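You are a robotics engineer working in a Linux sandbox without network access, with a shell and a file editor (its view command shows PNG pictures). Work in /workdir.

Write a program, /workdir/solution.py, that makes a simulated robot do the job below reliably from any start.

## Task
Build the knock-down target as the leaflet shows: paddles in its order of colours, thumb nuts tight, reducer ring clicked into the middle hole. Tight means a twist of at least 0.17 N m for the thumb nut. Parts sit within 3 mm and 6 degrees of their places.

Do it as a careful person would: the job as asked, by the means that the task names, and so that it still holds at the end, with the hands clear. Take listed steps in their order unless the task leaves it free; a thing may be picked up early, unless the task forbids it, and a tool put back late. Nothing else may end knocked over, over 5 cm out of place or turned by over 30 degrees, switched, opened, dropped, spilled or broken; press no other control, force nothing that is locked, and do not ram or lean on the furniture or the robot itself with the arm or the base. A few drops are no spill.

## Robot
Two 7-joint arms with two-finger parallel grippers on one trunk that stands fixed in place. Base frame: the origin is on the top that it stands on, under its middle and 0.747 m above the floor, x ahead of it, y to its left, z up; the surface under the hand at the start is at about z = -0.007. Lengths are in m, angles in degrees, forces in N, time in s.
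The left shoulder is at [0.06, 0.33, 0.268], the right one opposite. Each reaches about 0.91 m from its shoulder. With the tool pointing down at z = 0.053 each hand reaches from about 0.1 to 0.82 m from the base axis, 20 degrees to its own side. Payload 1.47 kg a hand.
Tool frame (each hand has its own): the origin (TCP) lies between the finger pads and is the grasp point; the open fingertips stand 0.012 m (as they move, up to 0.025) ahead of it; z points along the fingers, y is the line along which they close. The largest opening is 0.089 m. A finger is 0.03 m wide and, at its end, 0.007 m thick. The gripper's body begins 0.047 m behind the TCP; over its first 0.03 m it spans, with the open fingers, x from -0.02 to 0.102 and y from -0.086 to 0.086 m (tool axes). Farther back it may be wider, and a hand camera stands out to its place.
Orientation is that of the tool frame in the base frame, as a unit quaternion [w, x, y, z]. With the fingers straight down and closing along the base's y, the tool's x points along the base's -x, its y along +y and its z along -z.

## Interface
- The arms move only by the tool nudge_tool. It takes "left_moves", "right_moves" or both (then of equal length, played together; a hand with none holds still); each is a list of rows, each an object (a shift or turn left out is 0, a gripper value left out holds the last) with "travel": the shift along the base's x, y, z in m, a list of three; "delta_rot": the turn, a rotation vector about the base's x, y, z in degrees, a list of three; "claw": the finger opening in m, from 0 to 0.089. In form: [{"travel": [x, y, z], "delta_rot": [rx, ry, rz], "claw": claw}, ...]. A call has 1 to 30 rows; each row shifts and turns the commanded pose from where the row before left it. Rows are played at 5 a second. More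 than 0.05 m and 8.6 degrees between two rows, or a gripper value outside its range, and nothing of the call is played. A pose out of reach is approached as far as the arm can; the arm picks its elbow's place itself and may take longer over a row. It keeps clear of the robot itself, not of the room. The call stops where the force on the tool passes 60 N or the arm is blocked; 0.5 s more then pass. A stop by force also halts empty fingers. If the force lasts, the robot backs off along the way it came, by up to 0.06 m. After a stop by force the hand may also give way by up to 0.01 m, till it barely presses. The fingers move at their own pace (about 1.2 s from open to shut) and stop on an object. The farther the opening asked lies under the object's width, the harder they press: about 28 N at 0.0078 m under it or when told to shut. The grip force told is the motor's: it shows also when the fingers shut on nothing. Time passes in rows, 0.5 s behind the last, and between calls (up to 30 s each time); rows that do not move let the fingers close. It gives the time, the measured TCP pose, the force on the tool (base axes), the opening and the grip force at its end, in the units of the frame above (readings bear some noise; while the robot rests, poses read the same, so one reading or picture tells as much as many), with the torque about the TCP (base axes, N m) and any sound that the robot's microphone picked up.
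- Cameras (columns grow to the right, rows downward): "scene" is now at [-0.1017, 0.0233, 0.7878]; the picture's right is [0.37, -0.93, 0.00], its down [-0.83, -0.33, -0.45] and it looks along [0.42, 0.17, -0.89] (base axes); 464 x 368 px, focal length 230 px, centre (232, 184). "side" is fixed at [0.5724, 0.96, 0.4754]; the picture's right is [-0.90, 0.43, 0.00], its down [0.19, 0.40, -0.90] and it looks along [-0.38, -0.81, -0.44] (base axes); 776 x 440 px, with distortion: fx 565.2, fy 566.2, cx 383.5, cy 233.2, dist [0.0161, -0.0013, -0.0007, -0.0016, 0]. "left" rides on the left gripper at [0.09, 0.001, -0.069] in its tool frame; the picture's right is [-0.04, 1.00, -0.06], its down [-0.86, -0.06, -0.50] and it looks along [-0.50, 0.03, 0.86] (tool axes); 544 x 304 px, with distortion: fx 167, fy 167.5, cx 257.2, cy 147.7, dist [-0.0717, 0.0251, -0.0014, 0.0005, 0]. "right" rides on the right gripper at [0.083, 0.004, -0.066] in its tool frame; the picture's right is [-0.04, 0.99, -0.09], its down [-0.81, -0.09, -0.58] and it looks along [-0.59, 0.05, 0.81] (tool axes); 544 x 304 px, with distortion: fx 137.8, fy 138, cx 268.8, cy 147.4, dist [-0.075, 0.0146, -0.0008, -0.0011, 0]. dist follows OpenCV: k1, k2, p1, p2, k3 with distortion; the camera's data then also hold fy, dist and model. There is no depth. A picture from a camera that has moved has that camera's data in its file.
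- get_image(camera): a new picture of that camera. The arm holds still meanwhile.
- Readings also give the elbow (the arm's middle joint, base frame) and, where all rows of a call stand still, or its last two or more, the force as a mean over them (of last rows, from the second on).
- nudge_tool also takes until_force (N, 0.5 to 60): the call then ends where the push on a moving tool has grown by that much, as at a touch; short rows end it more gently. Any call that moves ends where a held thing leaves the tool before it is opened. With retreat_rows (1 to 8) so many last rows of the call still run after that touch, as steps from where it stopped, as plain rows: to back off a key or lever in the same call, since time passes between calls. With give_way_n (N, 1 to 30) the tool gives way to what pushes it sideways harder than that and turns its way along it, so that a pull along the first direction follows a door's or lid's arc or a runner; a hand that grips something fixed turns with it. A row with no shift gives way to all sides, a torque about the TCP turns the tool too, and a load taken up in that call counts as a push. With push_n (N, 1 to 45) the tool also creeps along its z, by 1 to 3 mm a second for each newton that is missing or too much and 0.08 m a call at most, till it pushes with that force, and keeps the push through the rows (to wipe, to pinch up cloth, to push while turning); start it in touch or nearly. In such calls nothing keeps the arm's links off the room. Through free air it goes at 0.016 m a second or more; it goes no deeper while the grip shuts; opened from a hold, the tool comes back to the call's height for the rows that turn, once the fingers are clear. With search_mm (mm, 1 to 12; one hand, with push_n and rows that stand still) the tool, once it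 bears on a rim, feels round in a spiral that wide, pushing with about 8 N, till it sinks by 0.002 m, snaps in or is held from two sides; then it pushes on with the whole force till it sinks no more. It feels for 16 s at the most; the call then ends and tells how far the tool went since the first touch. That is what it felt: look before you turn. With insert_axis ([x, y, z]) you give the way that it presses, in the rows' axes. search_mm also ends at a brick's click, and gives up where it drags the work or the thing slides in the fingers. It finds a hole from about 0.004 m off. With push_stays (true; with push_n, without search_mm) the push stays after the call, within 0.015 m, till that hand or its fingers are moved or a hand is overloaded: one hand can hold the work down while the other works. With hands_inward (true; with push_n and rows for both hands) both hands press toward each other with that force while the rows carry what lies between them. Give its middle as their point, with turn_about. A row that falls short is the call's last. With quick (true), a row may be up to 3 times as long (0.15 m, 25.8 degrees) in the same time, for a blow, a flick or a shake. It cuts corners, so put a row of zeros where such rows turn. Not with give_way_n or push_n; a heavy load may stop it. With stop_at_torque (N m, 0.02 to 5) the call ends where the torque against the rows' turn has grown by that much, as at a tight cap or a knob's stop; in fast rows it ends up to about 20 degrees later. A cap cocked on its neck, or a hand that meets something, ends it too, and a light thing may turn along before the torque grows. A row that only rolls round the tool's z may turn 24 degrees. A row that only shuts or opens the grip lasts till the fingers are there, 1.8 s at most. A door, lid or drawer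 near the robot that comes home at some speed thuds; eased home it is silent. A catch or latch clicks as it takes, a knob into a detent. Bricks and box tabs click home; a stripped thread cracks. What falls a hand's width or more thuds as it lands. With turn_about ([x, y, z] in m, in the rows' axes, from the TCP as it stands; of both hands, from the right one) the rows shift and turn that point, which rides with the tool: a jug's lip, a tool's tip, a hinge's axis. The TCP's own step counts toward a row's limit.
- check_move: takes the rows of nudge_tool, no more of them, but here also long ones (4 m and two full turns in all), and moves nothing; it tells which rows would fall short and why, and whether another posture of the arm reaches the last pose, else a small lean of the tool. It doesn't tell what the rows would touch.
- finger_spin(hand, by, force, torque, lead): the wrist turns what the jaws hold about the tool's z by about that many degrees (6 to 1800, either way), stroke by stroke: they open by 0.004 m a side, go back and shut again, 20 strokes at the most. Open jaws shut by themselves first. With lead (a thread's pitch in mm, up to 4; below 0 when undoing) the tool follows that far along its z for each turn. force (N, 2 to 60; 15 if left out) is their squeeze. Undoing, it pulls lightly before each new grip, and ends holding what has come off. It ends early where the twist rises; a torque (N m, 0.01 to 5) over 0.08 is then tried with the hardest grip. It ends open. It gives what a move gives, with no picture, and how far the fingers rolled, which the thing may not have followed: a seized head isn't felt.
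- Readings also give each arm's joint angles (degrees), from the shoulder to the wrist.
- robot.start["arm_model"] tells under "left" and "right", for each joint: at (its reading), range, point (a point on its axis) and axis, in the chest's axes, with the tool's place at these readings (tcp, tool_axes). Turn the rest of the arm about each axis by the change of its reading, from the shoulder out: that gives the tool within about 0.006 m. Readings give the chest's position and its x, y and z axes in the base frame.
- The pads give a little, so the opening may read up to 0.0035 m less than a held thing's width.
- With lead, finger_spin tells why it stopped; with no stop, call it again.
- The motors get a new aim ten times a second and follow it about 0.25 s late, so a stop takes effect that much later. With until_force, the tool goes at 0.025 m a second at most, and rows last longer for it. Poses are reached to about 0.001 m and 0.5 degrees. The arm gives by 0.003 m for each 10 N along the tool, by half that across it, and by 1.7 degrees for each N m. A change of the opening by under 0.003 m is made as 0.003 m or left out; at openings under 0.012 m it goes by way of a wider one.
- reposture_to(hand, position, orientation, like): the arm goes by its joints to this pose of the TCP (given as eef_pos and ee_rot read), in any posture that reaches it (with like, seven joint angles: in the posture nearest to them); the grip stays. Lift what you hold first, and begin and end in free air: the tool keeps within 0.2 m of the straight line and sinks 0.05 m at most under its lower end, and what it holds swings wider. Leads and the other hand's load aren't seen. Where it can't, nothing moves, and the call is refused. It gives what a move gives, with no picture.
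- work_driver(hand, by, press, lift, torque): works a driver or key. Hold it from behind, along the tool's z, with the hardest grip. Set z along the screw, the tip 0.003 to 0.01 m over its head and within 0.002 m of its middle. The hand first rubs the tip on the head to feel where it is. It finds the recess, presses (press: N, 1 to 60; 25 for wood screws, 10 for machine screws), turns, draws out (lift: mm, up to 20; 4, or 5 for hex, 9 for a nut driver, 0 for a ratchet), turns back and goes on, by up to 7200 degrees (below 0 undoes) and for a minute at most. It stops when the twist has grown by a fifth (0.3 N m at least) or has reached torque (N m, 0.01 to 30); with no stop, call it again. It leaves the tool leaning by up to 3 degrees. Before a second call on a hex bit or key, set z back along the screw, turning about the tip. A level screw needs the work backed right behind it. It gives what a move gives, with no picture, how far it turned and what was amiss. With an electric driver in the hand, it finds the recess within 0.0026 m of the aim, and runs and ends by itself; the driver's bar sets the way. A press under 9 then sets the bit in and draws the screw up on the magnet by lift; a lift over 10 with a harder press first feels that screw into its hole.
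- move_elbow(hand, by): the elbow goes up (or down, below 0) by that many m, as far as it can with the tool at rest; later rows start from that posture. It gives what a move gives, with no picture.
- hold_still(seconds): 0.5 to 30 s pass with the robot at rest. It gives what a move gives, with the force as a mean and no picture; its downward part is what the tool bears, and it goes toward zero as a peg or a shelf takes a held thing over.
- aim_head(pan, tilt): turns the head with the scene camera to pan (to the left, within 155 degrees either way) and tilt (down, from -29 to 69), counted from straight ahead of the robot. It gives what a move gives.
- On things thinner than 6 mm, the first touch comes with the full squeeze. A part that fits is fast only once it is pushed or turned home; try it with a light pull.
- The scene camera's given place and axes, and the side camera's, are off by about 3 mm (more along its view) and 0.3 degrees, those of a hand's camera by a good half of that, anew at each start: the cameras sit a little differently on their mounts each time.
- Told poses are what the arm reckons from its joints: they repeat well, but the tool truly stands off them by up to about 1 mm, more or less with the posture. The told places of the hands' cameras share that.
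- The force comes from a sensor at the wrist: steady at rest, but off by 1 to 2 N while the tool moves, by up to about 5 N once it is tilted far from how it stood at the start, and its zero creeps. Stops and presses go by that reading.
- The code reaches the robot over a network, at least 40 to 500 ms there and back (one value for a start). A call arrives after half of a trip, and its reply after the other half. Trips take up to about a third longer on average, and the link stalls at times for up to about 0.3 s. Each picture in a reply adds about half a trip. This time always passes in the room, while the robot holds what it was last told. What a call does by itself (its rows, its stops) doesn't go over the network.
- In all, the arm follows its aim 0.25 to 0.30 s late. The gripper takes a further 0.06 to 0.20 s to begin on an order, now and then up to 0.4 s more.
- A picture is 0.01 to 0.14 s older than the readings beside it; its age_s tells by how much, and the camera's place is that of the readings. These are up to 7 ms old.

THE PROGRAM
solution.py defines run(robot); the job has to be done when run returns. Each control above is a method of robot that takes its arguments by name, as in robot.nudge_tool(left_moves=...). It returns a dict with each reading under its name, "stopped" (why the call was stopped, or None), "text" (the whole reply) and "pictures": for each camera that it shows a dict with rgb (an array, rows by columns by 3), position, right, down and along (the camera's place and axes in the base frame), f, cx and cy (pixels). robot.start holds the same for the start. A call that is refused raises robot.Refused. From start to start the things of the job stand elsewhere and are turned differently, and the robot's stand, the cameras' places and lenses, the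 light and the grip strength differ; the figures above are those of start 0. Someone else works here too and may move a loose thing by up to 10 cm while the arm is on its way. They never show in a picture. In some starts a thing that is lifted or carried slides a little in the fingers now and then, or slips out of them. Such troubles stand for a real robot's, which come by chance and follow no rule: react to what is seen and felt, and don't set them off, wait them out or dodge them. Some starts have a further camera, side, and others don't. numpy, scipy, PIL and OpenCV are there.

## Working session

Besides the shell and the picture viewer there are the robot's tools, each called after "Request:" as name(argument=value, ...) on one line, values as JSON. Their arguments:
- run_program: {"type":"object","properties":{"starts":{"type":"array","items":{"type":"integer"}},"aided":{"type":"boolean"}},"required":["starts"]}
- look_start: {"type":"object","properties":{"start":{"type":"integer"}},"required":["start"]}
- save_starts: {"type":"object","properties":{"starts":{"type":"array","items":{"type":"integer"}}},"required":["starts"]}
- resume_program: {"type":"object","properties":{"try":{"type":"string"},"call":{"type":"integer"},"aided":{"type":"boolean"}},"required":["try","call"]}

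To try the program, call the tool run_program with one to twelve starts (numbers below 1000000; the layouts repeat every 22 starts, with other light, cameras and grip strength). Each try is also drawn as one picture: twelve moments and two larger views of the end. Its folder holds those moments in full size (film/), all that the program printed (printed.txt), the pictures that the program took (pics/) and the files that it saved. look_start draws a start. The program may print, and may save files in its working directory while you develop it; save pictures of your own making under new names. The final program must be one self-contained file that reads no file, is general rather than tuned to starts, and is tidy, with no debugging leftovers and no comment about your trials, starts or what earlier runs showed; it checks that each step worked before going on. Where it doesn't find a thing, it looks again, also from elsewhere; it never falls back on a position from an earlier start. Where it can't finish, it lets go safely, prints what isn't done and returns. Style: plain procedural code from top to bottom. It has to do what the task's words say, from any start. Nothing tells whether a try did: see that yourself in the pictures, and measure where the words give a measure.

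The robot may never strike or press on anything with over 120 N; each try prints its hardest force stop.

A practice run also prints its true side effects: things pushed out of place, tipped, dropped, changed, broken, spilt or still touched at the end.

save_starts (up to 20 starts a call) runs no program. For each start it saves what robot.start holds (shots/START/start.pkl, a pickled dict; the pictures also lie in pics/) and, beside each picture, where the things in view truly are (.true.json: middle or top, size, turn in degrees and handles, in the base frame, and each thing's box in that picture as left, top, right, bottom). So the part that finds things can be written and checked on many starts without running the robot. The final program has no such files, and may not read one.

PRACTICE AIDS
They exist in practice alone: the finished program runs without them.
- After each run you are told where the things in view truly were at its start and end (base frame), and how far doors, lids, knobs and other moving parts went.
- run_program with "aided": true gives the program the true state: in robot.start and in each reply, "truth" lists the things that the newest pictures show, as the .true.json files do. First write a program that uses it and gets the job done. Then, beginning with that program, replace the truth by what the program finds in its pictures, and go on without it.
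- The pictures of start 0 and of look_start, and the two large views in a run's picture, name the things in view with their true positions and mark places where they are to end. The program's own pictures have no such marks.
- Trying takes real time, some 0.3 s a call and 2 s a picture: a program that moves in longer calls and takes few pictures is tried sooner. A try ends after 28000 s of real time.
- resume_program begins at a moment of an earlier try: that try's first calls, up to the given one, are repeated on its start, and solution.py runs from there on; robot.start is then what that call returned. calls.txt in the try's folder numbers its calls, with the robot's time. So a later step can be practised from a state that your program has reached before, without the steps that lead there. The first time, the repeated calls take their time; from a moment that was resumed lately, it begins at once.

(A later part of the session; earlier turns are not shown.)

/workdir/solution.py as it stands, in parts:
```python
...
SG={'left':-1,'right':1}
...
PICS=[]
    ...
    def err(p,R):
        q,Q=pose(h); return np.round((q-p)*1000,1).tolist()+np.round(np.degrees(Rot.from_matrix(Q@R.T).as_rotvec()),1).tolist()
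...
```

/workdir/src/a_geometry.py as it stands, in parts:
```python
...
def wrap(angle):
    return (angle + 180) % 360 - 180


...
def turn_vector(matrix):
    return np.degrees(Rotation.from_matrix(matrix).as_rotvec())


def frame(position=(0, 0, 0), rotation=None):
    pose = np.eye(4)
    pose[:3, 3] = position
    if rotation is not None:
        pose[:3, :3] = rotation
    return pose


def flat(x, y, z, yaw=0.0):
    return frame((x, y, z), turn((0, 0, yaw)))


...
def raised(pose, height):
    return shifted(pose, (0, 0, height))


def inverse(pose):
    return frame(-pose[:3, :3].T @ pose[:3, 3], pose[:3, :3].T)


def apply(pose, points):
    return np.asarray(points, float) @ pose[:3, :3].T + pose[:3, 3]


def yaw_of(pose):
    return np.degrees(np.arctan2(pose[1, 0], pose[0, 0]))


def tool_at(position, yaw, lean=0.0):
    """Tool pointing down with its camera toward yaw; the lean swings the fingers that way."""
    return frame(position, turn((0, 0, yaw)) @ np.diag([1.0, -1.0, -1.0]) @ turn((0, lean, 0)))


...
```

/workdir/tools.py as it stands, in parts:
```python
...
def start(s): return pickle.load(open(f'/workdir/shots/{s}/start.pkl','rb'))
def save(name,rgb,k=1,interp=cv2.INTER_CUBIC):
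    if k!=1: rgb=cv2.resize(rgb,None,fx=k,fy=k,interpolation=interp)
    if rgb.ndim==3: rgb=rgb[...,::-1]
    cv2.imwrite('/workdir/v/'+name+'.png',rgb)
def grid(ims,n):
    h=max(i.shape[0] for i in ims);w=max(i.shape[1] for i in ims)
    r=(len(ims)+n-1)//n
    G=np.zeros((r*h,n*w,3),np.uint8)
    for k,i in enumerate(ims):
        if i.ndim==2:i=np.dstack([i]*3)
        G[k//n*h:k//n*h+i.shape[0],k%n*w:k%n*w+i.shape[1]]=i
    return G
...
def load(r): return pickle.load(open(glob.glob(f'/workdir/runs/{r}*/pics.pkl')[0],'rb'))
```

```bash
cd /workdir && cat > mech_base.py <<'E'
import pickle
S={};AIM={};PICS=[]
SH={'left':np.array([0.06,0.33]),'right':np.array([0.06,-0.33])};SG={'left':-1,'right':1}
np.set_printoptions(suppress=True,precision=2,linewidth=170)
def note(r):
    S.update({k:v for k,v in r.items() if k!='pictures'}); return r
def pose(h):
    return frame(S[h+'_eef_pos'],Rotation.from_quat(np.roll(S[h+'_ee_rot'],-1)).as_matrix())
def extra(r): return [l for l in r['text'].split('\n') if not l.startswith(('left_','right_','chest','head','clock'))]
def tip(g): return 0.0255-0.055+np.sqrt(0.055**2-(g/2-0.009)**2)
def posture(h,T):
    p=T[:3,3];a=np.degrees(np.arctan2(p[1]-SH[h][1],p[0]-SH[h][0]))
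    note(ROB.reposture_to(hand=h,position=p.tolist(),orientation=np.roll(Rotation.from_matrix(T[:3,:3]).as_quat(),1).tolist(),like=[SG[h]*a,0,0,110,0,70,SG[h]*wrap(a-yaw_of(T))])); AIM[h]=T
def rep(tag,h,r,T=None):
    P=pose(h)
    print(tag,'t',r['clock'],'B',apply(inverse(B),P[:3,3])*1e3,'' if T is None else ('err',(P-T)[:3,3]*1e3,turn_vector(P[:3,:3]@T[:3,:3].T)),'F',r[h+'_ft_force'],'M',r[h+'_ft_torque'],'g',r[h+'_finger_gap'],r[h+'_grip_force'],r['stopped'],extra(r))
def goto(h,T,claw=None,step=0.04,tag='',**kw):
    A=AIM[h]; d=(T-A)[:3,3]; rv=turn_vector(T[:3,:3]@A[:3,:3].T)
    n=int(max(1,np.ceil(np.linalg.norm(d)/step),np.ceil(np.linalg.norm(rv)/8)))
    row={'travel':(d/n).tolist(),'delta_rot':(rv/n).tolist()}
    if claw is not None: row['claw']=claw
    r=note(ROB.nudge_tool(**{h+'_moves':[row]*n},**kw))
    AIM[h]=pose(h) if r['stopped'] else T
    rep(tag,h,r,T); return r
def still(h,n=1,claw=None,tag='',**kw):
    r=note(ROB.nudge_tool(**{h+'_moves':[{'travel':[0,0,0]} if claw is None else {'claw':claw}]*n},**kw)); rep(tag,h,r,AIM[h])
    if kw: AIM[h]=pose(h)
    return r
def snap(h,tag=''):
    p=ROB.get_image(camera=h)['pictures'][h]; p['tag']=tag; p['cam']=h
    if h in SH: p['pose']=(pose(h)[:3,3],pose(h)[:3,:3]); p['gap']=S[h+'_finger_gap']
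    else: p['all']=dict(S)
    PICS.append(p)
def run(robot):
    global ROB; ROB=robot; note(robot.start)
    for h in SH: AIM[h]=pose(h)
    try: main(robot)
    finally: pickle.dump(PICS,open('pics.pkl','wb'))
z0=-0.0056;sc=1.052
B=flat(.2975,.2092,z0,2.58)
def inb(x,y,z): return apply(B,np.array([x,y,z])*sc/1000)
def pick(h,name,x,y,psi,w,low=0.0015):
    print('=====',name)
    T=tool_at((x,y,z0+low+tip(w)),psi)
    goto(h,raised(T,.12),claw=w+.012,tag='over'); goto(h,T,step=.025,tag='down'); snap(h,name+' open'); still(h,claw=w-.008,tag='grip'); snap(h,name+' grip')
    goto(h,raised(T,.12),tag='lift'); snap(h,name+' held'); return low+tip(w)
def put(h,name,p,psi,off,w,above=.02,release=True,f=8):
    T=tool_at(p+[0,0,off],psi)
    goto(h,raised(T,.09),tag='carry'); goto(h,raised(T,above),step=.02,tag='hover'); snap(h,name+' hover')
    goto(h,raised(T,-.003),step=.002,until_force=f,tag='set')
    if release: let(h,name,w)
def let(h,name,w):
    still(h,claw=w+.01,tag='open'); goto(h,raised(AIM[h],.09),tag='up'); snap(h,name+' done')
E
cat src/a_geometry.py mech_base.py > solution.py; cat >> solution.py <<'E'
def main(robot):
    for h in SH: T=pose(h); T[0,3]-=.05;T[2,3]=.36; goto(h,T)
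    posture('left',tool_at((.42,.70,.3),50))
    if 'side' in robot.start['pictures']:
        for g in (.089,.06,.04,.02,0): still('left',claw=g); snap('side','grip')
        goto('left',tool_at((.42,.70,.3),150),claw=.04); snap('side','grip')
    posture('left',tool_at((.32,.64,.45),50)); posture('left',tool_at((-.223,.613,.5),135))
    h='right'; posture(h,tool_at((.35,.1,.25),90))
    o=pick(h,'strip',.4755,.2128,88.9,.025,.004); put(h,'strip',inb(28,0,6),92.58,o,.025)
    for (x,y,a),Y in zip(((.3824,-.0725,-5.6),(.3682,.016,184.4),(.2735,-.110,20.5),(.2613,-.041,169.8),(.1355,.046,15.5)),(-80,-40,0,40,80)):
        f=180 if a>90 else 0
        goto(h,tool_at((.3,.05,.16),90))
        o=pick(h,'paddle',x-.008*np.cos(np.radians(a)),y-.008*np.sin(np.radians(a)),a,.012)
        goto(h,tool_at((.3,.05,.16),90 if f else 0))
        put(h,'paddle',inb(-8.1,Y,18),2.58,o,.012)
    o=pick(h,'bar',.487,-.039,98.7,.023); put(h,'bar',inb(-40,0,28),92.58,o,.023)
    for (x,y),(X,Y),ps in zip(((.2251,.0341),(.1989,.1693)),((53,-108),(-53,-108)),(90,90)):
        o=pick(h,'spacer',x,y,ps,.017,.022); put(h,'spacer',inb(X,Y,6 if X>0 else 24),90,o,.017,above=.06 if X>0 else .045)
E
```

```text
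(no output)
```

Request:
run_program(starts=[1], aided=true)

```text
start 1: the program crashed; ended at 182 s after 137 calls; force stops 0; side effects: tg spacer3 is still touched; picture: runs/012_start1/film.png
truly, at the start (base frame, m): target back middle [0.297, 0.209, 0.025], turned -87.0 degrees; buffer strip middle [0.476, 0.213, 0.001], turned -91.0 degrees; yellow paddle middle [0.135, 0.045, 0.0], turned -75.0 degrees; orange paddle middle [0.261, -0.042, 0.0], turned 80.0 degrees; red paddle middle [0.273, -0.111, 0.0], turned -69.0 degrees; orange paddle middle [0.368, 0.016, 0.0], turned 95.0 degrees; yellow paddle middle [0.383, -0.072, 0.0], turned -96.0 degrees; keeper bar middle [0.487, -0.039, 0.0], turned -81.0 degrees; spacer middle [0.183, 0.266, 0.013], turned -142.0 degrees; spacer middle [0.199, 0.169, 0.013], turned 179.0 degrees; spacer middle [0.135, 0.191, 0.013], turned 158.0 degrees; spacer middle [0.225, 0.034, 0.013], turned 178.0 degrees; face plate middle [0.27, 0.428, 0.006], turned -2.0 degrees; thumb nut middle [0.432, 0.295, 0.003], turned 174.0 degrees; thumb nut middle [0.409, 0.227, 0.003], turned -174.0 degrees; thumb nut middle [0.41, 0.136, 0.003], turned -160.0 degrees
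truly, at the end (base frame, m): target back middle [0.297, 0.209, 0.025], turned -87.0 degrees; buffer strip middle [0.328, 0.212, 0.009], turned -87.0 degrees; yellow paddle middle [0.293, 0.293, 0.021], turned -87.0 degrees; orange paddle middle [0.226, 0.005, 0.0], turned 80.0 degrees; red paddle middle [0.297, 0.209, 0.021], turned -88.0 degrees; orange paddle middle [0.299, 0.168, 0.021], turned -87.0 degrees; yellow paddle middle [0.301, 0.126, 0.021], turned -87.0 degrees; keeper bar middle [0.255, 0.208, 0.032], turned -87.0 degrees; spacer middle [0.183, 0.266, 0.013], turned -142.0 degrees; spacer middle [0.199, 0.169, 0.013], turned 179.0 degrees; spacer middle [0.135, 0.191, 0.013], turned 158.0 degrees; spacer middle [0.359, 0.098, 0.08], turned 173.0 degrees; face plate middle [0.27, 0.428, 0.006], turned -2.0 degrees; thumb nut middle [0.432, 0.295, 0.003], turned 174.0 degrees; thumb nut middle [0.409, 0.227, 0.003], turned -174.0 degrees; thumb nut middle [0.41, 0.136, 0.003], turned -160.0 degrees
y([ 0.16, -0.16,  0.  ])) F [-0.1, -0.2, 0.0] M [0.01, -0.01, 0.0] g 0.0284 0.0 None ["right joints allow a turn about the tool's z of: [190.0, -200.0]"]
down t 176.2 B [ -79.72 -171.89   46.2 ] ('err', array([ 0.5, -0.2, -1.3]), array([-0.08, -0.08,  0.  ])) F [0.0, 0.0, 0.1] M [0.01, 0.0, 0.02] g 0.0284 0.1 None ["right joints allow a turn about the tool's z of: [190.0, -200.0]"]
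grip t 178.1 B [ -79.82 -171.98   46.2 ] ('err', array([ 0.4, -0.3, -1.3]), array([-0.  , -0.16,  0.  ])) F [0.0, 0.1, 0.1] M [-0.02, -0.01, 0.02] g 0.0168 20.6 None ["right joints allow a turn about the tool's z of: [190.0, -200.0]"]
lift t 179.4 B [ -79.85 -172.48  167.  ] ('err', array([ 0.4, -0.8, -0.5]), array([-0.16,  0.  ,  0.  ])) F [0.2, 0.0, -0.3] M [-0.01, 0.04, 0.01] g 0.0168 20.1 None ["right joints allow a turn about the tool's z of: [190.0, -200.0]"]
carry t 180.9 B [  55.25 -113.5   142.6 ] ('err', array([-0.51,  0.09, -1.21]), array([0.08, 0.24, 0.08])) F [0.0, -0.3, -0.3] M [0.06, 0.01, 0.02] g 0.0168 20.4 None ["right joints allow a turn about the tool's z of: [200.0, -180.0]"]
hover t 181.9 B [  56.12 -114.14  113.  ] ('err', array([ 0.39, -0.51, -0.81]), array([0.24, 0.24, 0.  ])) F [-0.2, -0.3, 0.0] M [0.04, -0.04, 0.01] g 0.0168 20.1 None ["right joints allow a turn about the tool's z of: [200.0, -180.0]"]
Traceback (most recent call last):
  File "solution.py", line 239, in run
    try: main(robot)
         ~~~~^^^^^^^
  File "solution.py", line 273, in main
    o=pick(h,'spacer',x,y,ps,.017,.022); put(h,'spacer',inb(X,Y,6 if X>0 else 24),90,o,.017,above=.06 if X>0 else .045)
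                                         ~~~^^^^^^^^^^^^^^^^^^^^^^^^^^^^^^^^^^^^^^^^^^^^^^^^^^^^^^^^^^^^^^^^^^^^^^^^^^^
  File "solution.py", line 252, in put
    goto(h,raised(T,-.003),step=.002,until_force=f,tag='set')
    ~~~~^^^^^^^^^^^^^^^^^^^^^^^^^^^^^^^^^^^^^^^^^^^^^^^^^^^^^
  File "solution.py", line 224, in goto
    r=note(ROB.nudge_tool(**{h+'_moves':[row]*n},**kw))
           ~~~~~~~~~~~~~~^^^^^^^^^^^^^^^^^^^^^^^^^^^^^
Refused: the rows must be a list of 1 to 30 entries
```

```bash
cd /workdir && cat > pr.sh <<'E'
sed -E 's/"(right|left) joints allow[^"]*"//; s/array//g; s/ +/ /g; s/\(.err., /e/; s/[()]//g' runs/$1*/printed.txt
E
sh pr.sh 012 | grep -E '^(===|grip|lift|set|open|down|hover)' | cut -c1-220 | head -60
```

```text
===== strip
down t 27.2 B [178.2 -4.03 30.4 ] e[0.2 , 0.4 , 1.01], [ 0.08, 0.08, -0.11] F [0.5, 0.1, 0.3] M [-0.01, 0.07, 0.01] g 0.0368 0.0 None []
grip t 28.8 B [177.88 -4.41 29.8 ] e[-0.1 , 0. , 0.41], [ 0. , 0.16, -0.11] F [0.5, 0.1, 0.0] M [-0.06, 0.03, 0.02] g 0.0252 22.5 None []
lift t 30.9 B [177.59 -4.3 148. ] e[-0.4 , 0.1 , -1.39], [ 0. , 0.16, -0.11] F [0.3, -0.3, -0.8] M [0.04, 0.04, 0.01] g 0.0252 22.6 None []
hover t 34.9 B [29.96 0.75 55.8 ] e[0.47, 0.77, 0.1 ], [-0.08, -0.08, -0.15] F [0.1, 0.0, -0.7] M [0.01, 0.01, 0.02] g 0.0252 22.1 None []
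set t 38.3 B [30.65 0.52 38.3 ] e[1.17, 0.57, 5.6 ], [-0.08, -0.08, -0.07] F [-0.2, -0.9, 0.4] M [0.06, 0.04, 0.03] g 0.0252 22.5 stopped in row 12 right hand: the force on the tool changed by as much as was asked; the c
open t 39.5 B [29.85 0.46 38.1 ] e[-0.8, -0.1, -0.2], [0., 0., 0.] F [0.1, 0.0, -0.2] M [-0.01, 0.02, 0.01] g 0.0348 0.0 None []
===== paddle
down t 47.3 B [ 63.69 -283.75 25.9 ] e[-0.54, 0.32, -1.02], [ 0.22, -0.13, -0.13] F [0.4, -0.1, -0.1] M [0.01, 0.06, 0.01] g 0.024 0.0 None []
grip t 48.8 B [ 63.5 -283.65 25.9 ] e[-0.74, 0.42, -1.02], [ 0.22, -0.13, -0.02] F [0.2, 0.1, 0.0] M [0.01, 0.02, 0.02] g 0.0128 21.4 None []
lift t 50.1 B [ 63.49 -283.75 146.8 ] e[-0.74, 0.32, -0.12], [ 0.22, -0.13, -0.02] F [0.3, 0.3, -0.3] M [-0.01, 0.04, 0.01] g 0.0128 21.5 None []
hover t 54.3 B [ -8.68 -83.79 66. ] e[-0.18, 0.36, 0.15], [ 0.35, -0.34, -0.06] F [0.3, 0.0, -0.4] M [0.0, 0.03, 0.02] g 0.0128 21.5 None []
set t 57.6 B [ -9.58 -83.85 47.1 ] e[-1.08, 0.26, 4.25], [ 0.23, -0.22, -0.06] F [0.0, -0.3, 0.3] M [-0.02, 0.08, 0.03] g 0.0128 21.3 stopped in row 12 right hand: the force on the tool changed by as much as was asked; t
open t 58.9 B [ -9.58 -83.85 47. ] e[ 0. , 0. , -0.1], [-0. , -0. , 0.11] F [0.2, -0.1, -0.5] M [0.01, 0.04, 0.01] g 0.0216 0.1 None []
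===== paddle
down t 67.7 B [ 70.46 -195.77 26.3 ] e[ 0.52, 0.19, -0.62], [ 0.11, 0.12, -0.04] F [0.3, 0.0, -0.1] M [-0.01, 0.03, 0.02] g 0.0248 0.0 None []
grip t 69.2 B [ 70.45 -196.07 26.4 ] e[ 0.52, -0.11, -0.52], [ 0.11, 0. , -0.04] F [0.2, 0.0, -0.1] M [0.0, 0.02, 0.01] g 0.0128 23.5 None []
lift t 70.6 B [ 70.35 -195.87 146.7 ] e[ 0.42, 0.09, -0.22], [ 0.11, 0. , -0.04] F [0.1, 0.0, -0.4] M [0.0, 0.02, 0.01] g 0.0128 23.2 None []
hover t 77.9 B [ -7.2 -42.02 65.7 ] e[ 1.32, 0.12, -0.15], [-0.12, 0.11, 0.17] F [0.7, -0.1, -0.1] M [0.01, 0.11, 0.03] g 0.0128 23.1 None []
set t 80.8 B [ -8.28 -41.67 51.1 ] e[0.22, 0.42, 8.25], [0. , 0. , 0.17] F [-2.8, -0.9, 1.0] M [0.03, -0.03, -0.03] g 0.0128 23.1 stopped in row 11 right hand: the force on the tool changed by as much as was asked; the c
open t 82.1 B [ -7.31 -42.21 51.1 ] e[ 1. , -0.5, 0. ], [0., 0., 0.] F [0.1, -0.2, 0.0] M [0.03, 0.01, 0.02] g 0.0216 0.1 None []
===== paddle
down t 90.3 B [ -45.32 -321.49 26.2 ] e[ 0.69, -1.2 , -0.72], [ 0.09, 0.13, -0.11] F [0.3, -0.4, -0.2] M [0.04, 0.06, 0.02] g 0.0248 0.1 None []
grip t 91.8 B [ -45.31 -321.29 26.3 ] e[ 0.69, -1. , -0.62], [ 0.11, 0.02, -0.11] F [0.2, -0.2, -0.2] M [0.01, 0.04, 0.01] g 0.0128 23.0 None []
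lift t 93.1 B [ -45.61 -321.27 146. ] e[ 0.39, -1. , -0.92], [-0.23, -0.04, -0.11] F [-0.1, -0.1, -0.5] M [0.01, -0.02, 0.01] g 0.0128 22.8 None []
hover t 98.1 B [-8.04 -0.64 65.3 ] e[ 0.51, -0.62, -0.55], [-0.11, -0.23, -0.06] F [0.0, -0.4, -0.3] M [0.05, 0.01, 0.01] g 0.0128 22.4 None []
set t 101.5 B [-7.32 -0.37 47.3 ] e[ 1.21, -0.32, 4.45], [ 0. , 0. , -0.17] F [0.4, -0.6, 0.6] M [0.0, 0.03, 0.0] g 0.0128 22.6 stopped in row 12 right hand: the force on the tool changed by as much as was asked; the com
open t 102.8 B [-7.51 -0.16 47.3 ] e[-0.2, 0.2, 0. ], [0. , 0. , 0.11] F [0.4, -0.1, -0.1] M [0.02, 0.05, 0.02] g 0.0216 0.1 None []
===== paddle
down t 111.3 B [ -39.98 -249.75 27. ] e[-0.37, 0.32, 0.08], [ 0.09, -0.24, -0.13] F [0.1, -0.1, -0.2] M [0.01, 0.01, 0.02] g 0.0248 0.1 None []
grip t 112.6 B [ -39.99 -249.85 26.8 ] e[-0.37, 0.22, -0.12], [ 0.09, -0.24, -0.13] F [0.2, 0.1, 0.1] M [-0.03, 0.02, 0.02] g 0.0036 0.0 None []
lift t 114.1 B [ -40.4 -250.13 147. ] e[-0.77, -0.08, 0.08], [ 0.21, -0.25, -0.13] F [0.1, 0.0, -0.4] M [-0.01, 0.02, 0.01] g 0.0036 0.1 None []
hover t 122.8 B [-8.92 41.94 66.3 ] e[-0.39, -0.15, 0.45], [-0. , 0.11, -0.06] F [0.0, 0.1, 0.0] M [-0.02, -0.01, 0.02] g 0.0036 0.2 None []
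set t 125.9 B [-8.72 42.03 43.3 ] e[-0.19, -0.05, 0.45], [-0. , 0.11, -0.06] F [0.5, 0.1, 0.1] M [-0.01, 0.07, 0.02] g 0.0036 0.0 None []
open t 127.1 B [-8.71 42.13 43.2 ] e[-0.19, 0.05, 0.35], [-0. , 0.11, -0.06] F [0.4, 0.0, 0.1] M [0.0, 0.06, 0.02] g 0.0216 0.0 None []
===== paddle
down t 135.5 B [-178.19 -158.04 27.2 ] e[-1.19, -0.56, 0.28], [-0.36, 0.07, 0.24] F [-0.1, -0.6, -0.1] M [0.08, -0.02, 0.01] g 0.0244 0.1 None []
grip t 137.0 B [-176.99 -157.89 27.5 ] e[ 0.01, -0.36, 0.58], [-0.24, 0.08, 0.13] F [-0.1, -0.2, -0.1] M [0.03, -0.02, 0.02] g 0.0128 23.5 None []
lift t 138.7 B [-177.48 -157.77 148.4 ] e[-0.49, -0.26, 1.48], [-0.24, 0.08, 0.13] F [0.2, -0.3, -0.6] M [0.04, 0.03, 0.0] g 0.0128 24.0 None []
hover t 145.8 B [-8.36 83.26 67.5 ] e[ 0.2 , -0.89, 1.65], [-0.23, -0.01, 0.06] F [0.2, -0.3, -0.1] M [0.05, 0.04, 0.01] g 0.0128 24.0 None []
set t 148.9 B [-8.62 84.07 48.3 ] e[-0.1 , -0.09, 5.45], [-0.12, 0.11, -0.06] F [-0.8, -0.8, 5.9] M [-0.07, 0.06, 0.01] g 0.0128 24.5 None []
open t 150.4 B [-8.73 83.88 48.1 ] e[-0.2 , -0.29, 5.25], [-0.23, 0.11, 0.06] F [0.1, -0.3, 0.0] M [0.04, 0.02, 0.02] g 0.0216 0.1 None []
===== bar
down t 158.1 B [ 177.32 -256.74 28.1 ] e[-0.8 , -0.3 , 1.16], [-0.06, -0.25, 0.06] F [0.3, -0.4, 0.1] M [0.05, 0.04, 0.01] g 0.0348 0.0 None []
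grip t 160.3 B [ 177.32 -256.84 28.2 ] e[-0.8 , -0.4 , 1.26], [-0.07, -0.09, 0.06] F [0.3, -0.3, 0.2] M [0.05, 0.03, 0.0] g 0.0232 27.7 None []
lift t 161.6 B [ 177.01 -257.03 147.4 ] e[-1.1 , -0.6 , 0.46], [-0.07, -0.09, 0.06] F [-0.1, -0.3, -1.4] M [0.04, -0.02, 0.01] g 0.0232 27.6 None []
hover t 165.6 B [-42.44 0.11 77.6 ] e[-0.36, 0.09, 1.2 ], [-0.08, -0.08, 0.01] F [0.0, 0.0, -1.5] M [-0.01, 0.01, 0.02] g 0.0232 27.8 None []
set t 168.6 B [-42.32 0.61 60.6 ] e[-0.26, 0.59, 7.2 ], [-0.08, -0.24, 0.01] F [0.3, -0.8, 0.3] M [-0.19, 0.03, 0.01] g 0.0232 27.7 stopped in row 12 right hand: the force on the tool changed by as much as was asked; the
open t 170.7 B [-42.31 0.71 60.5 ] e[ 0. , 0.1, -0.1], [-0. , 0.16, -0. ] F [0.0, -0.5, 0.0] M [0.07, 0.0, 0.02] g 0.0324 0.0 None []
===== spacer
down t 176.2 B [ -79.72 -171.89 46.2 ] e[ 0.5, -0.2, -1.3], [-0.08, -0.08, 0. ] F [0.0, 0.0, 0.1] M [0.01, 0.0, 0.02] g 0.0284 0.1 None []
grip t 178.1 B [ -79.82 -171.98 46.2 ] e[ 0.4, -0.3, -1.3], [-0. , -0.16, 0. ] F [0.0, 0.1, 0.1] M [-0.02, -0.01, 0.02] g 0.0168 20.6 None []
lift t 179.4 B [ -79.85 -172.48 167. ] e[ 0.4, -0.8, -0.5], [-0.16, 0. , 0. ] F [0.2, 0.0, -0.3] M [-0.01, 0.04, 0.01] g 0.0168 20.1 None []
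hover t 181.9 B [ 56.12 -114.14 113. ] e[ 0.39, -0.51, -0.81], [0.24, 0.24, 0. ] F [-0.2, -0.3, 0.0] M [0.04, -0.04, 0.01] g 0.0168 20.1 None []
```

View /workdir/runs/012_start1/film.png

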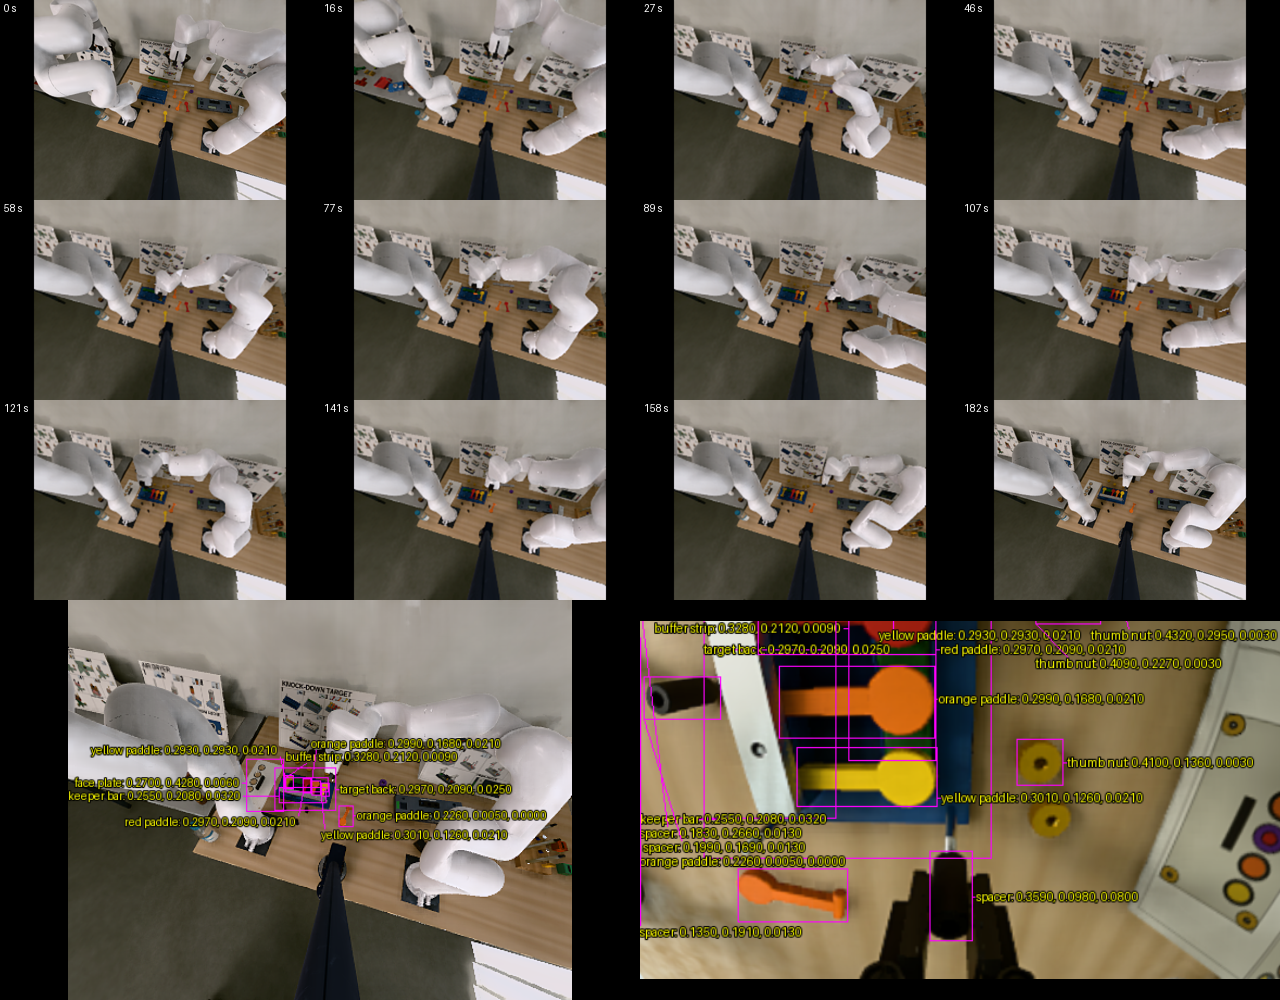

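```bash
cd /workdir
sed -i 's/n=int(max(1,np.ceil(np.linalg.norm(d)\/step),np.ceil(np.linalg.norm(rv)\/8)))/n=int(min(30,max(1,np.ceil(np.linalg.norm(d)\/step),np.ceil(np.linalg.norm(rv)\/8))))/' mech_base.py
cat src/a_geometry.py mech_base.py > solution.py; cat >> solution.py <<'E'
def main(robot):
    for h in SH: T=pose(h); T[0,3]-=.05;T[2,3]=.36; goto(h,T)
    posture('left',tool_at((.42,.70,.3),50))
    posture('left',tool_at((.32,.64,.45),50)); posture('left',tool_at((-.223,.613,.5),135))
    h='right'; posture(h,tool_at((.35,.1,.25),90))
    o=pick(h,'strip',.4755,.2128,88.9,.025,.004); put(h,'strip',inb(28,0,8),92.58,o,.025)
    for (x,y,a),Y in zip(((.3824,-.0725,-5.6),(.3682,.016,184.4),(.2735,-.110,20.5),(.226,.005,169.8),(.1355,.046,15.5)),(-80,-40,0,40,80)):
        f=180 if a>90 else 0
        goto(h,tool_at((.3,.05,.16),90))
        o=pick(h,'paddle',x-.008*np.cos(np.radians(a)),y-.008*np.sin(np.radians(a)),a,.012)
        goto(h,tool_at((.3,.05,.16),90 if f else 0))
        put(h,'paddle',inb(-8.1,Y,20),2.58,o,.012)
    o=pick(h,'bar',.487,-.039,98.7,.023); put(h,'bar',inb(-40,0,30.5),92.58,o,.023)
    for (x,y),(X,Y),ps in zip(((.2251,.0341),(.1989,.1693),(.1359,.1906),(.1836,.2657)),((53,-108),(-53,-108),(53,108),(-53,108)),(90,90,130,150)):
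        o=pick(h,'spacer',x,y,ps,.017,.022); put(h,'spacer',inb(X,Y,8 if X>0 else 26),90,o,.017,above=.06 if X>0 else .04)
    goto(h,tool_at((.35,-.1,.3),60)); posture(h,tool_at((.42,-.4,.36),60))
    h='left'; posture('left',tool_at((.32,.64,.45),50)); posture(h,tool_at((.3,.43,.25),0))
    print([(t['name'],t['centre']) for t in robot.get_image(camera='scene')['truth']])
    o=pick(h,'plate',.27-.0003,.4278-.0084,-1.9,.0105,.008); put(h,'plate',inb(-8,0,43.7),2.58-90,o,.0105,above=.025)
    o=pick(h,'nut',.4328,.2944,0,.026,.004); put(h,'nut',inb(53,108,47),0,o,.026,above=.02,release=False,f=5)
E
```

```text
(no output)
```

Request:
run_program(starts=[1], aided=true)

```text
start 1: the program ran to its end; ended at 272 s after 200 calls; force stops 1, the hardest at 60 N; side effects: tg nut0 is still touched; tg face does not stay where it was left; picture: runs/013_start1/film.png
truly, at the start (base frame, m): target back middle [0.297, 0.209, 0.025], turned -87.0 degrees; buffer strip middle [0.476, 0.213, 0.001], turned -91.0 degrees; yellow paddle middle [0.135, 0.045, 0.0], turned -75.0 degrees; orange paddle middle [0.261, -0.042, 0.0], turned 80.0 degrees; red paddle middle [0.273, -0.111, 0.0], turned -69.0 degrees; orange paddle middle [0.368, 0.016, 0.0], turned 95.0 degrees; yellow paddle middle [0.383, -0.072, 0.0], turned -96.0 degrees; keeper bar middle [0.487, -0.039, 0.0], turned -81.0 degrees; spacer middle [0.183, 0.266, 0.013], turned -142.0 degrees; spacer middle [0.199, 0.169, 0.013], turned 179.0 degrees; spacer middle [0.135, 0.191, 0.013], turned 158.0 degrees; spacer middle [0.225, 0.034, 0.013], turned 178.0 degrees; face plate middle [0.27, 0.428, 0.006], turned -2.0 degrees; thumb nut middle [0.432, 0.295, 0.003], turned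 174.0 degrees; thumb nut middle [0.409, 0.227, 0.003], turned -174.0 degrees; thumb nut middle [0.41, 0.136, 0.003], turned -160.0 degrees
truly, at the end (base frame, m): target back middle [0.295, 0.21, 0.025], turned -86.0 degrees; buffer strip middle [0.324, 0.211, 0.009], turned -86.0 degrees; yellow paddle middle [0.289, 0.292, 0.021], turned -89.0 degrees; orange paddle middle [0.261, -0.042, 0.0], turned 84.0 degrees; red paddle middle [0.295, 0.21, 0.021], turned -86.0 degrees; orange paddle middle [0.297, 0.168, 0.021], turned -86.0 degrees; yellow paddle middle [0.299, 0.127, 0.021], turned -86.0 degrees; keeper bar middle [0.483, -0.039, 0.0], turned -78.0 degrees; spacer middle [0.183, 0.266, 0.013], turned -142.0 degrees; spacer middle [0.247, 0.093, 0.022], turned -180.0 degrees; spacer middle [0.137, 0.195, 0.013], turned 156.0 degrees; spacer middle [0.218, 0.045, 0.002], turned 174.0 degrees; face plate middle [0.298, 0.21, 0.067], turned -87.0 degrees; thumb nut middle [0.348, 0.325, 0.066], turned 174.0 degrees; thumb nut middle [0.409, 0.227, 0.003], turned -174.0 degrees; thumb nut middle [0.41, 0.136, 0.003], turned -160.0 degrees
p t 259.8 B [ -8.08   0.66 183.5 ] ('err', array([ 0. , -0.3, -0.8]), array([ 0.  , -0.16, -0.  ])) F [-0.1, -0.3, -0.2] M [0.04, -0.01, 0.0] g 0.0204 0.1 None ["left joints allow a turn about the tool's z of: [180.0, -290.0]", 'stops so far: 1, the hardest at 60 N']
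===== nut
over t 262.7 B [139.42  79.4  148.2 ] ('err', array([ 0.4 ,  0.4 , -1.15]), array([ 0.  , -0.23,  0.11])) F [-0.2, -0.1, 0.0] M [0.02, -0.03, 0.01] g 0.0384 0.1 None ["left joints allow a turn about the tool's z of: [180.0, -210.0]", 'stops so far: 1, the hardest at 60 N']
down t 264.3 B [138.08  78.56  27.8 ] ('err', array([-0.9 , -0.5 , -1.55]), array([ 0.11,  0.11, -0.11])) F [0.0, -0.3, 0.2] M [0.04, 0.0, 0.0] g 0.0384 0.1 None ["left joints allow a turn about the tool's z of: [190.0, -170.0]", 'stops so far: 1, the hardest at 60 N']
grip t 266.2 B [138.79  78.83  28.7 ] ('err', array([-0.2 , -0.2 , -0.65]), array([0.11, 0.11, 0.  ])) F [-0.1, -0.3, 0.1] M [0.04, -0.01, 0.0] g 0.026 26.3 None ["left joints allow a turn about the tool's z of: [190.0, -170.0]", 'stops so far: 1, the hardest at 60 N']
lift t 267.5 B [138.4   79.15 149.  ] ('err', array([-0.6 ,  0.1 , -0.35]), array([ 0.11,  0.11, -0.11])) F [0.2, 0.0, -0.3] M [0.0, 0.03, 0.01] g 0.026 27.1 None ["left joints allow a turn about the tool's z of: [180.0, -210.0]", 'stops so far: 1, the hardest at 60 N']
carry t 268.8 B [ 55.35 113.22 168.3 ] ('err', array([-0.39, -0.41, -0.5 ]), array([0.11, 0.  , 0.  ])) F [-0.1, -0.4, -0.3] M [0.06, -0.01, 0.0] g 0.026 27.6 None ["left joints allow a turn about the tool's z of: [230.0, -230.0]", 'stops so far: 1, the hardest at 60 N']
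hover t 270.3 B [ 55.06 113.34  97.8 ] ('err', array([-0.69, -0.31, -1.  ]), array([ 0.11,  0.11, -0.11])) F [0.1, -0.4, -0.2] M [0.06, 0.02, 0.0] g 0.026 27.5 None ["left joints allow a turn about the tool's z of: [220.0, -220.0]", 'stops so far: 1, the hardest at 60 N']
set t 272.1 B [ 56.17 113.49  92.2 ] ('err', array([ 0.41, -0.11, 16.4 ]), array([ 0.11,  0.11, -0.11])) F [-0.4, -0.4, 0.6] M [0.06, -0.02, 0.0] g 0.026 27.2 stopped in row 6 (left hand): the force on the tool changed by as much as was asked; the commanded pose now lies on the row's line, as far along as the tool got ["left joints allow a turn about the tool's z of: [220.0, -220.0]", 'stops so far: 1, the hardest at 60 N', "stopped in row 6 (left hand): the force on the tool changed by as much as was asked; the commanded pose now lies on the row's line, as far along as the tool got"]
```

```bash
cd /workdir && sh pr.sh 013 | grep -E '^(===|grip|set|hover)' | cut -c1-190 | tail -28; tail -5 runs/013*/calls.txt | cut -c1-200
```

```text
===== bar
grip t 152.3 B [ 177.84 -256.37 26.2 ] e[-0.3 , 0.1 , -0.74], [-0.07, -0.09, 0.06] F [0.2, -0.3, -0.2] M [0.05, 0.02, 0.02] g 0.0232 27.5 None []
hover t 157.6 B [-42.37 -0.69 79.4 ] e[-0.26, -0.71, 0.37], [ 0. , -0.16, -0.07] F [-0.1, -0.2, 0.0] M [0.04, 0.0, 0.01] g 0.0148 0.2 None []
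set t 160.8 B [-41.87 -0.52 57.4 ] e[ 0.24, -0.51, 1.37], [ 0.08, -0.08, -0.07] F [0.6, -0.3, 1.8] M [0.01, 0.03, 0.01] g 0.0148 0.1 None []
===== spacer
grip t 167.8 B [ -79.82 -171.98 48.5 ] e[ 0.4, -0.3, 1. ], [-0.24, 0.08, 0.16] F [0.0, 0.1, -0.2] M [-0.01, 0.0, 0.0] g 0.0096 0.0 None []
hover t 171.9 B [ 55.73 -113.82 116.5 ] e[-0.01, -0.21, 0.59], [0. , 0.16, 0. ] F [0.1, -0.2, -0.1] M [0.04, 0.02, 0.01] g 0.0096 0.1 None []
set t 178.7 B [ 55.73 -113.92 54. ] e[-0.01, -0.31, 1.09], [0. , 0.16, 0. ] F [-0.1, -0.4, -0.1] M [0.07, -0.01, 0.01] g 0.0096 0.0 None []
===== spacer
grip t 186.7 B [-100.92 -35.99 47.8 ] e[-0.6, -0.6, 0.3], [0. , 0.16, 0. ] F [0.1, -0.3, 0.2] M [0.05, 0.02, 0.02] g 0.0168 21.3 None []
hover t 190.8 B [ -56.09 -114.09 114.9 ] e[-0.31, -0.49, 0.05], [0. , 0.16, 0. ] F [0.2, -0.5, -0.1] M [0.06, 0.05, 0.02] g 0.0168 20.9 None []
set t 195.9 B [ -55.7 -114.31 71.3 ] e[ 0.09, -0.69, -0.55], [0. , 0.16, 0. ] F [0.0, 0.0, -0.1] M [0.0, 0.01, 0.02] g 0.0168 21.3 None []
===== spacer
grip t 203.4 B [-148.43 -26.15 45.7 ] e[ 14.5, -14.2, -1.8], [-0.31, 0.15, -5.54] F [0.0, -0.2, -0.2] M [0.02, 0.01, 0.0] g 0.008 0.0 None []
hover t 208.5 B [ 70.5 98.33 114.3 ] e[ 15.41, -14.61, -1.61], [-0.08, -0.08, -5.43] F [0.1, -0.1, 0.0] M [0.02, 0.01, 0.01] g 0.008 0.0 None []
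set t 215.2 B [70.22 98.94 51.3 ] e[ 15.11, -14.01, -1.61], [-0.08, -0.08, -5.27] F [0.0, -0.2, -0.1] M [0.02, -0.01, 0.01] g 0.008 0.1 None []
===== spacer
grip t 223.1 B [-66.08 59.74 57. ] e[0.9, 1.2, 3.6], [0.26, 0.02, 0. ] F [0.5, -1.3, 7.1] M [0.05, -0.07, -0.04] g 0.0092 0.1 None [, 'stops so far: 1, the hardest at 60 N']
hover t 227.5 B [-18.17 112.23 33.5 ] e[ 37.61, 0.31, -81.35], [ -0. , -0.32, -13.07] F [-2.6, -12.3, 23.8] M [-0.28, 0.12, 0.06] g 0.0092 0.0 None [, 'stops so far: 1, the hardest at 60 N']
set t 228.9 B [-17.88 112.02 33.7 ] e[ 37.91, 0.11, -38.15], [ -0.32, -0.49, -12.91] F [0.7, -1.4, 2.1] M [0.0, 0.01, 0.02] g 0.0088 0.0 stopped in row 3 right hand: the force on the tool ch
===== plate
grip t 249.1 B [-19.01 211.27 32.9 ] e[-0.7 , 0. , -0.47], [-0.11, 0.12, -0.16] F [-0.3, -0.2, 0.0] M [0.11, -0.18, 0.08] g 0.0128 25.6 None [, 'stops so far: 1, the hardest at 60 N']
hover t 255.0 B [ -8.47 0.88 104.1 ] e[-0.09, 0.88, -0.24], [-0.09, 0.24, -0.07] F [-0.3, -0.2, -5.3] M [0.03, -0.02, 0.0] g 0.0128 25.2 None [, 'stops so far: 1, the hardest at 60 N']
set t 257.5 B [-8.06 0.96 94.3 ] e[ 0.31, 0.98, 17.96], [-0. , 0.16, 0.01] F [-0.2, -0.3, -4.7] M [0.1, 0.0, 0.01] g 0.0128 25.5 stopped in row 9 left hand: the force on the tool changed by 
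===== nut
grip t 266.2 B [138.79 78.83 28.7 ] e[-0.2 , -0.2 , -0.65], [0.11, 0.11, 0. ] F [-0.1, -0.3, 0.1] M [0.04, -0.01, 0.0] g 0.026 26.3 None [, 'stops so far: 1, the hardest at 60 N']
hover t 270.3 B [ 55.06 113.34 97.8 ] e[-0.69, -0.31, -1. ], [ 0.11, 0.11, -0.11] F [0.1, -0.4, -0.2] M [0.06, 0.02, 0.0] g 0.026 27.5 None [, 'stops so far: 1, the hardest at 60 N']
set t 272.1 B [ 56.17 113.49 92.2 ] e[ 0.41, -0.11, 16.4 ], [ 0.11, 0.11, -0.11] F [-0.4, -0.4, 0.6] M [0.06, -0.02, 0.0] g 0.026 27.2 stopped in row 6 left hand: the force on the tool chang
196 267.6 s get_image
197 268.8 s nudge_tool
198 270.3 s nudge_tool
199 270.4 s get_image
200 272.1 s nudge_tool
```

```bash
cd /workdir && sh pr.sh 013 | awk '$3>148 && $3<170 || $3>197 && $3<232' | cut -c1-420; python -c "
from tools import *
P=load('013_start1')
Q=[p for p in P if p['tag'].split()[1] in('held','hover')]
print([p['tag'] for p in Q])
save('a',grid([Q[i]['rgb'] for i in (0,1,2,3,12,16,17,22,23,24,25)]+[p['rgb'] for p in P if p['tag']=='bar grip'],3))
"
```

```text
over t 148.5 B [ 177.7 -255.06 146.3 ] e[-0.5 , 1.4 , -0.64], [ 0.17, -0.15, -0.19] F [-0.2, 0.0, -0.1] M [0.02, -0.02, 0.0] g 0.0348 0.0 None []
down t 150.2 B [ 177.84 -256.37 26. ] e[-0.3 , 0.1 , -0.94], [-0.09, 0.07, 0.06] F [0.2, -0.2, -0.1] M [0.03, 0.03, 0.02] g 0.0348 0.0 None []
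grip t 152.3 B [ 177.84 -256.37 26.2 ] e[-0.3 , 0.1 , -0.74], [-0.07, -0.09, 0.06] F [0.2, -0.3, -0.2] M [0.05, 0.02, 0.02] g 0.0232 27.5 None []
lift t 153.7 B [ 178.05 -256.17 145.7 ] e[-0.1 , 0.3 , -1.24], [ 0.09, -0.07, -0.26] F [0.1, -0.5, -0.3] M [0.06, 0.02, 0.0] g 0.0148 0.1 stopped in row 3 right hand: the held thing left the tool; the commanded pose is now the measured one [, 'stopped in row 3 right hand: the held thing left the tool; the commanded pose is now the measured one']
carry t 156.2 B [-40.98 -0.86 149. ] e[ 1.14, -0.81, -0.03], [ 0. , -0.16, -0.15] F [0.4, -0.1, 0.2] M [0.02, 0.03, 0.0] g 0.0148 0.1 None []
hover t 157.6 B [-42.37 -0.69 79.4 ] e[-0.26, -0.71, 0.37], [ 0. , -0.16, -0.07] F [-0.1, -0.2, 0.0] M [0.04, 0.0, 0.01] g 0.0148 0.2 None []
set t 160.8 B [-41.87 -0.52 57.4 ] e[ 0.24, -0.51, 1.37], [ 0.08, -0.08, -0.07] F [0.6, -0.3, 1.8] M [0.01, 0.03, 0.01] g 0.0148 0.1 None []
open t 162.0 B [-41.97 -0.51 56.2 ] e[ 0.14, -0.51, 0.17], [ 0.08, -0.08, -0.07] F [0.2, -0.4, -0.3] M [0.05, 0.02, 0.02] g 0.0328 0.0 None []
up t 163.2 B [-42.19 -1.1 147.1 ] e[-0.06, -1.11, 1.07], [ 0.25, -0.24, -0.07] F [0.2, -0.1, -0.3] M [0.01, 0.02, 0.01] g 0.0328 0.1 None []
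over t 164.9 B [ -80.04 -172.27 167.2 ] e[ 0.2, -0.6, -0.3], [ 0.16, -0. , 0.16] F [0.4, -0.5, -0.4] M [0.06, 0.04, 0.04] g 0.0288 0.0 None []
down t 166.5 B [ -80.12 -171.97 48.8 ] e[ 0.1, -0.3, 1.3], [-0.24, 0.24, 0.16] F [-0.2, 0.1, -0.2] M [-0.01, -0.02, 0.0] g 0.0288 0.1 None []
grip t 167.8 B [ -79.82 -171.98 48.5 ] e[ 0.4, -0.3, 1. ], [-0.24, 0.08, 0.16] F [0.0, 0.1, -0.2] M [-0.01, 0.0, 0.0] g 0.0096 0.0 None []
lift t 169.4 B [ -79.62 -171.89 168.6 ] e[ 0.6, -0.2, 1.1], [ 0.16, -0. , -0.16] F [0.0, -0.4, -0.1] M [0.06, 0.0, 0.02] g 0.0096 0.1 None []
open t 197.1 B [ -55.7 -114.31 71.2 ] e[ 0.09, -0.69, -0.65], [0. , 0.16, 0. ] F [0.0, -0.1, -0.1] M [0.01, 0.01, 0.01] g 0.0268 0.0 None []
up t 198.4 B [ -55.99 -114.1 161.2 ] e[-0.21, -0.49, -0.65], [ 0.16, -0. , 0. ] F [0.2, 0.0, -0.1] M [0.02, 0.02, 0.01] g 0.0268 0.0 None []
over t 200.3 B [-148. -25.56 165.9 ] e[ 14.9, -13.6, -1.6], [-0.31, 0.15, -5.44] F [-0.1, 0.0, 0.1] M [-0.01, -0.03, 0.01] g 0.03 0.0 None ['right hand out of reach, approached as far as the arm can: row 6 row 6: the arm would meet the other arm; short by 0.02 m and 5.0 degrees', ]
down t 202.1 B [-148.53 -26.14 45.5 ] e[ 14.4, -14.2, -2. ], [-0.31, 0.15, -5.54] F [0.1, -0.2, -0.1] M [0.02, 0.01, 0.0] g 0.03 0.1 None []
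grip t 203.4 B [-148.43 -26.15 45.7 ] e[ 14.5, -14.2, -1.8], [-0.31, 0.15, -5.54] F [0.0, -0.2, -0.2] M [0.02, 0.01, 0.0] g 0.008 0.0 None []
lift t 205.2 B [-147.54 -26.39 165.7 ] e[ 15.4, -14.4, -1.8], [ 0.26, 0.01, -5.54] F [0.0, 0.0, 0.1] M [0.0, -0.01, 0.0] g 0.008 0.1 None []
carry t 207.4 B [ 69.72 98.76 143.5 ] e[ 14.61, -14.21, -2.41], [-0.16, 0. , -5.43] F [-0.2, 0.1, -0.4] M [-0.03, -0.02, 0.02] g 0.008 0.0 None []
hover t 208.5 B [ 70.5 98.33 114.3 ] e[ 15.41, -14.61, -1.61], [-0.08, -0.08, -5.43] F [0.1, -0.1, 0.0] M [0.02, 0.01, 0.01] g 0.008 0.0 None []
set t 215.2 B [70.22 98.94 51.3 ] e[ 15.11, -14.01, -1.61], [-0.08, -0.08, -5.27] F [0.0, -0.2, -0.1] M [0.02, -0.01, 0.01] g 0.008 0.1 None []
open t 216.4 B [76.46 97.36 51.7 ] e[ 21.41, -15.31, -1.21], [-0.08, -0.41, -6. ] F [7.2, 1.8, -1.1] M [0.02, -0.01, -0.14] g 0.0256 0.1 None []
up t 217.6 B [ 69.42 98.78 141.2 ] e[ 14.31, -14.21, -1.71], [-0.08, 0.08, -5.27] F [-0.4, 0.4, -0.2] M [-0.06, -0.05, 0.02] g 0.0268 0.0 None []
over t 219.8 B [-68.66 55.85 161.7 ] e[42.8, -3.8, -5.8], [ 0.08, -0.14, -15.54] F [0.1, -0.1, 0.1] M [0.02, 0.01, 0.0] g 0.03 0.1 None ['right hand out of reach, approached as far as the arm can: row 7 row 7: the arm would meet the other arm; short by 0.008 m and 3.0 degrees', ]
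down t 221.7 B [-67.03 58.58 53.4 ] e[44.3, -1. , 5.9], [ 0.52, -0.73, -15.79] F [0.9, -1.5, 3.3] M [-0.04, -0.03, 0.01] g 0.0296 0.0 stopped in row 5 right hand: the force on the tool passed its limit at 60 N the readings are from after the stop; the commanded pose is now the measured one [, 'stops so far: 1, the hardest at 60 N', 'stopped in row 5 right hand: the force on the tool passed its limit at 60 N the readi
grip t 223.1 B [-66.08 59.74 57. ] e[0.9, 1.2, 3.6], [0.26, 0.02, 0. ] F [0.5, -1.3, 7.1] M [0.05, -0.07, -0.04] g 0.0092 0.1 None [, 'stops so far: 1, the hardest at 60 N']
lift t 224.0 B [-73.34 58.46 69.7 ] e[ 38. , -1.4, -97.8], [ 0.44, -0.12, -13.33] F [0.3, 0.0, 0.2] M [0.0, 0.04, 0.02] g 0.0092 0.1 None ["right hand out of reach, approached as far as the arm can: row 1 row 1: the arm would meet the robot's body; short by 0.011 m and 1.0 degrees", , 'stops so far: 1, the hardest at 60 N']
carry t 226.3 B [-18.74 110.66 67.6 ] e[ 37.11, -1.29, -97.25], [ -0.24, -0.41, -13.07] F [0.2, 0.1, 0.2] M [-0.02, 0.02, 0.01] g 0.0092 0.0 None [, 'stops so far: 1, the hardest at 60 N']
hover t 227.5 B [-18.17 112.23 33.5 ] e[ 37.61, 0.31, -81.35], [ -0. , -0.32, -13.07] F [-2.6, -12.3, 23.8] M [-0.28, 0.12, 0.06] g 0.0092 0.0 None [, 'stops so far: 1, the hardest at 60 N']
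set t 228.9 B [-17.88 112.02 33.7 ] e[ 37.91, 0.11, -38.15], [ -0.32, -0.49, -12.91] F [0.7, -1.4, 2.1] M [0.0, 0.01, 0.02] g 0.0088 0.0 stopped in row 3 right hand: the force on the tool changed by as much as was asked; the commanded pose now lies on the row's line, as far along as the tool got [, 'stops so far: 1, the hardest at 60 N', "stopped in row 3 right hand: the force on the tool changed by as much as was as
open t 230.1 B [-11.6 109.13 33.3 ] e[ 6.4, -2.6, -0.4], [ 0.2 , -0.43, -0.41] F [8.0, 0.6, -0.4] M [0.07, 0.0, 0.08] g 0.026 0.1 None [, 'stops so far: 1, the hardest at 60 N']
up t 231.4 B [-17.83 110.81 123.6 ] e[ 0.1, -1.2, -0.1], [ 0.56, -0.15, -0.32] F [0.6, 0.0, 0.5] M [0.01, 0.08, 0.01] g 0.0268 0.0 None [, 'stops so far: 1, the hardest at 60 N']
['strip held', 'strip hover', 'paddle held', 'paddle hover', 'paddle held', 'paddle hover', 'paddle held', 'paddle hover', 'paddle held', 'paddle hover', 'paddle held', 'paddle hover', 'bar held', 'bar hover', 'spacer held', 'spacer hover', 'spacer held', 'spacer hover', 'spacer held', 'spacer hover', 'spacer held', 'spacer hover', 'plate held', 'plate hover', 'nut held', 'nut hover']
```

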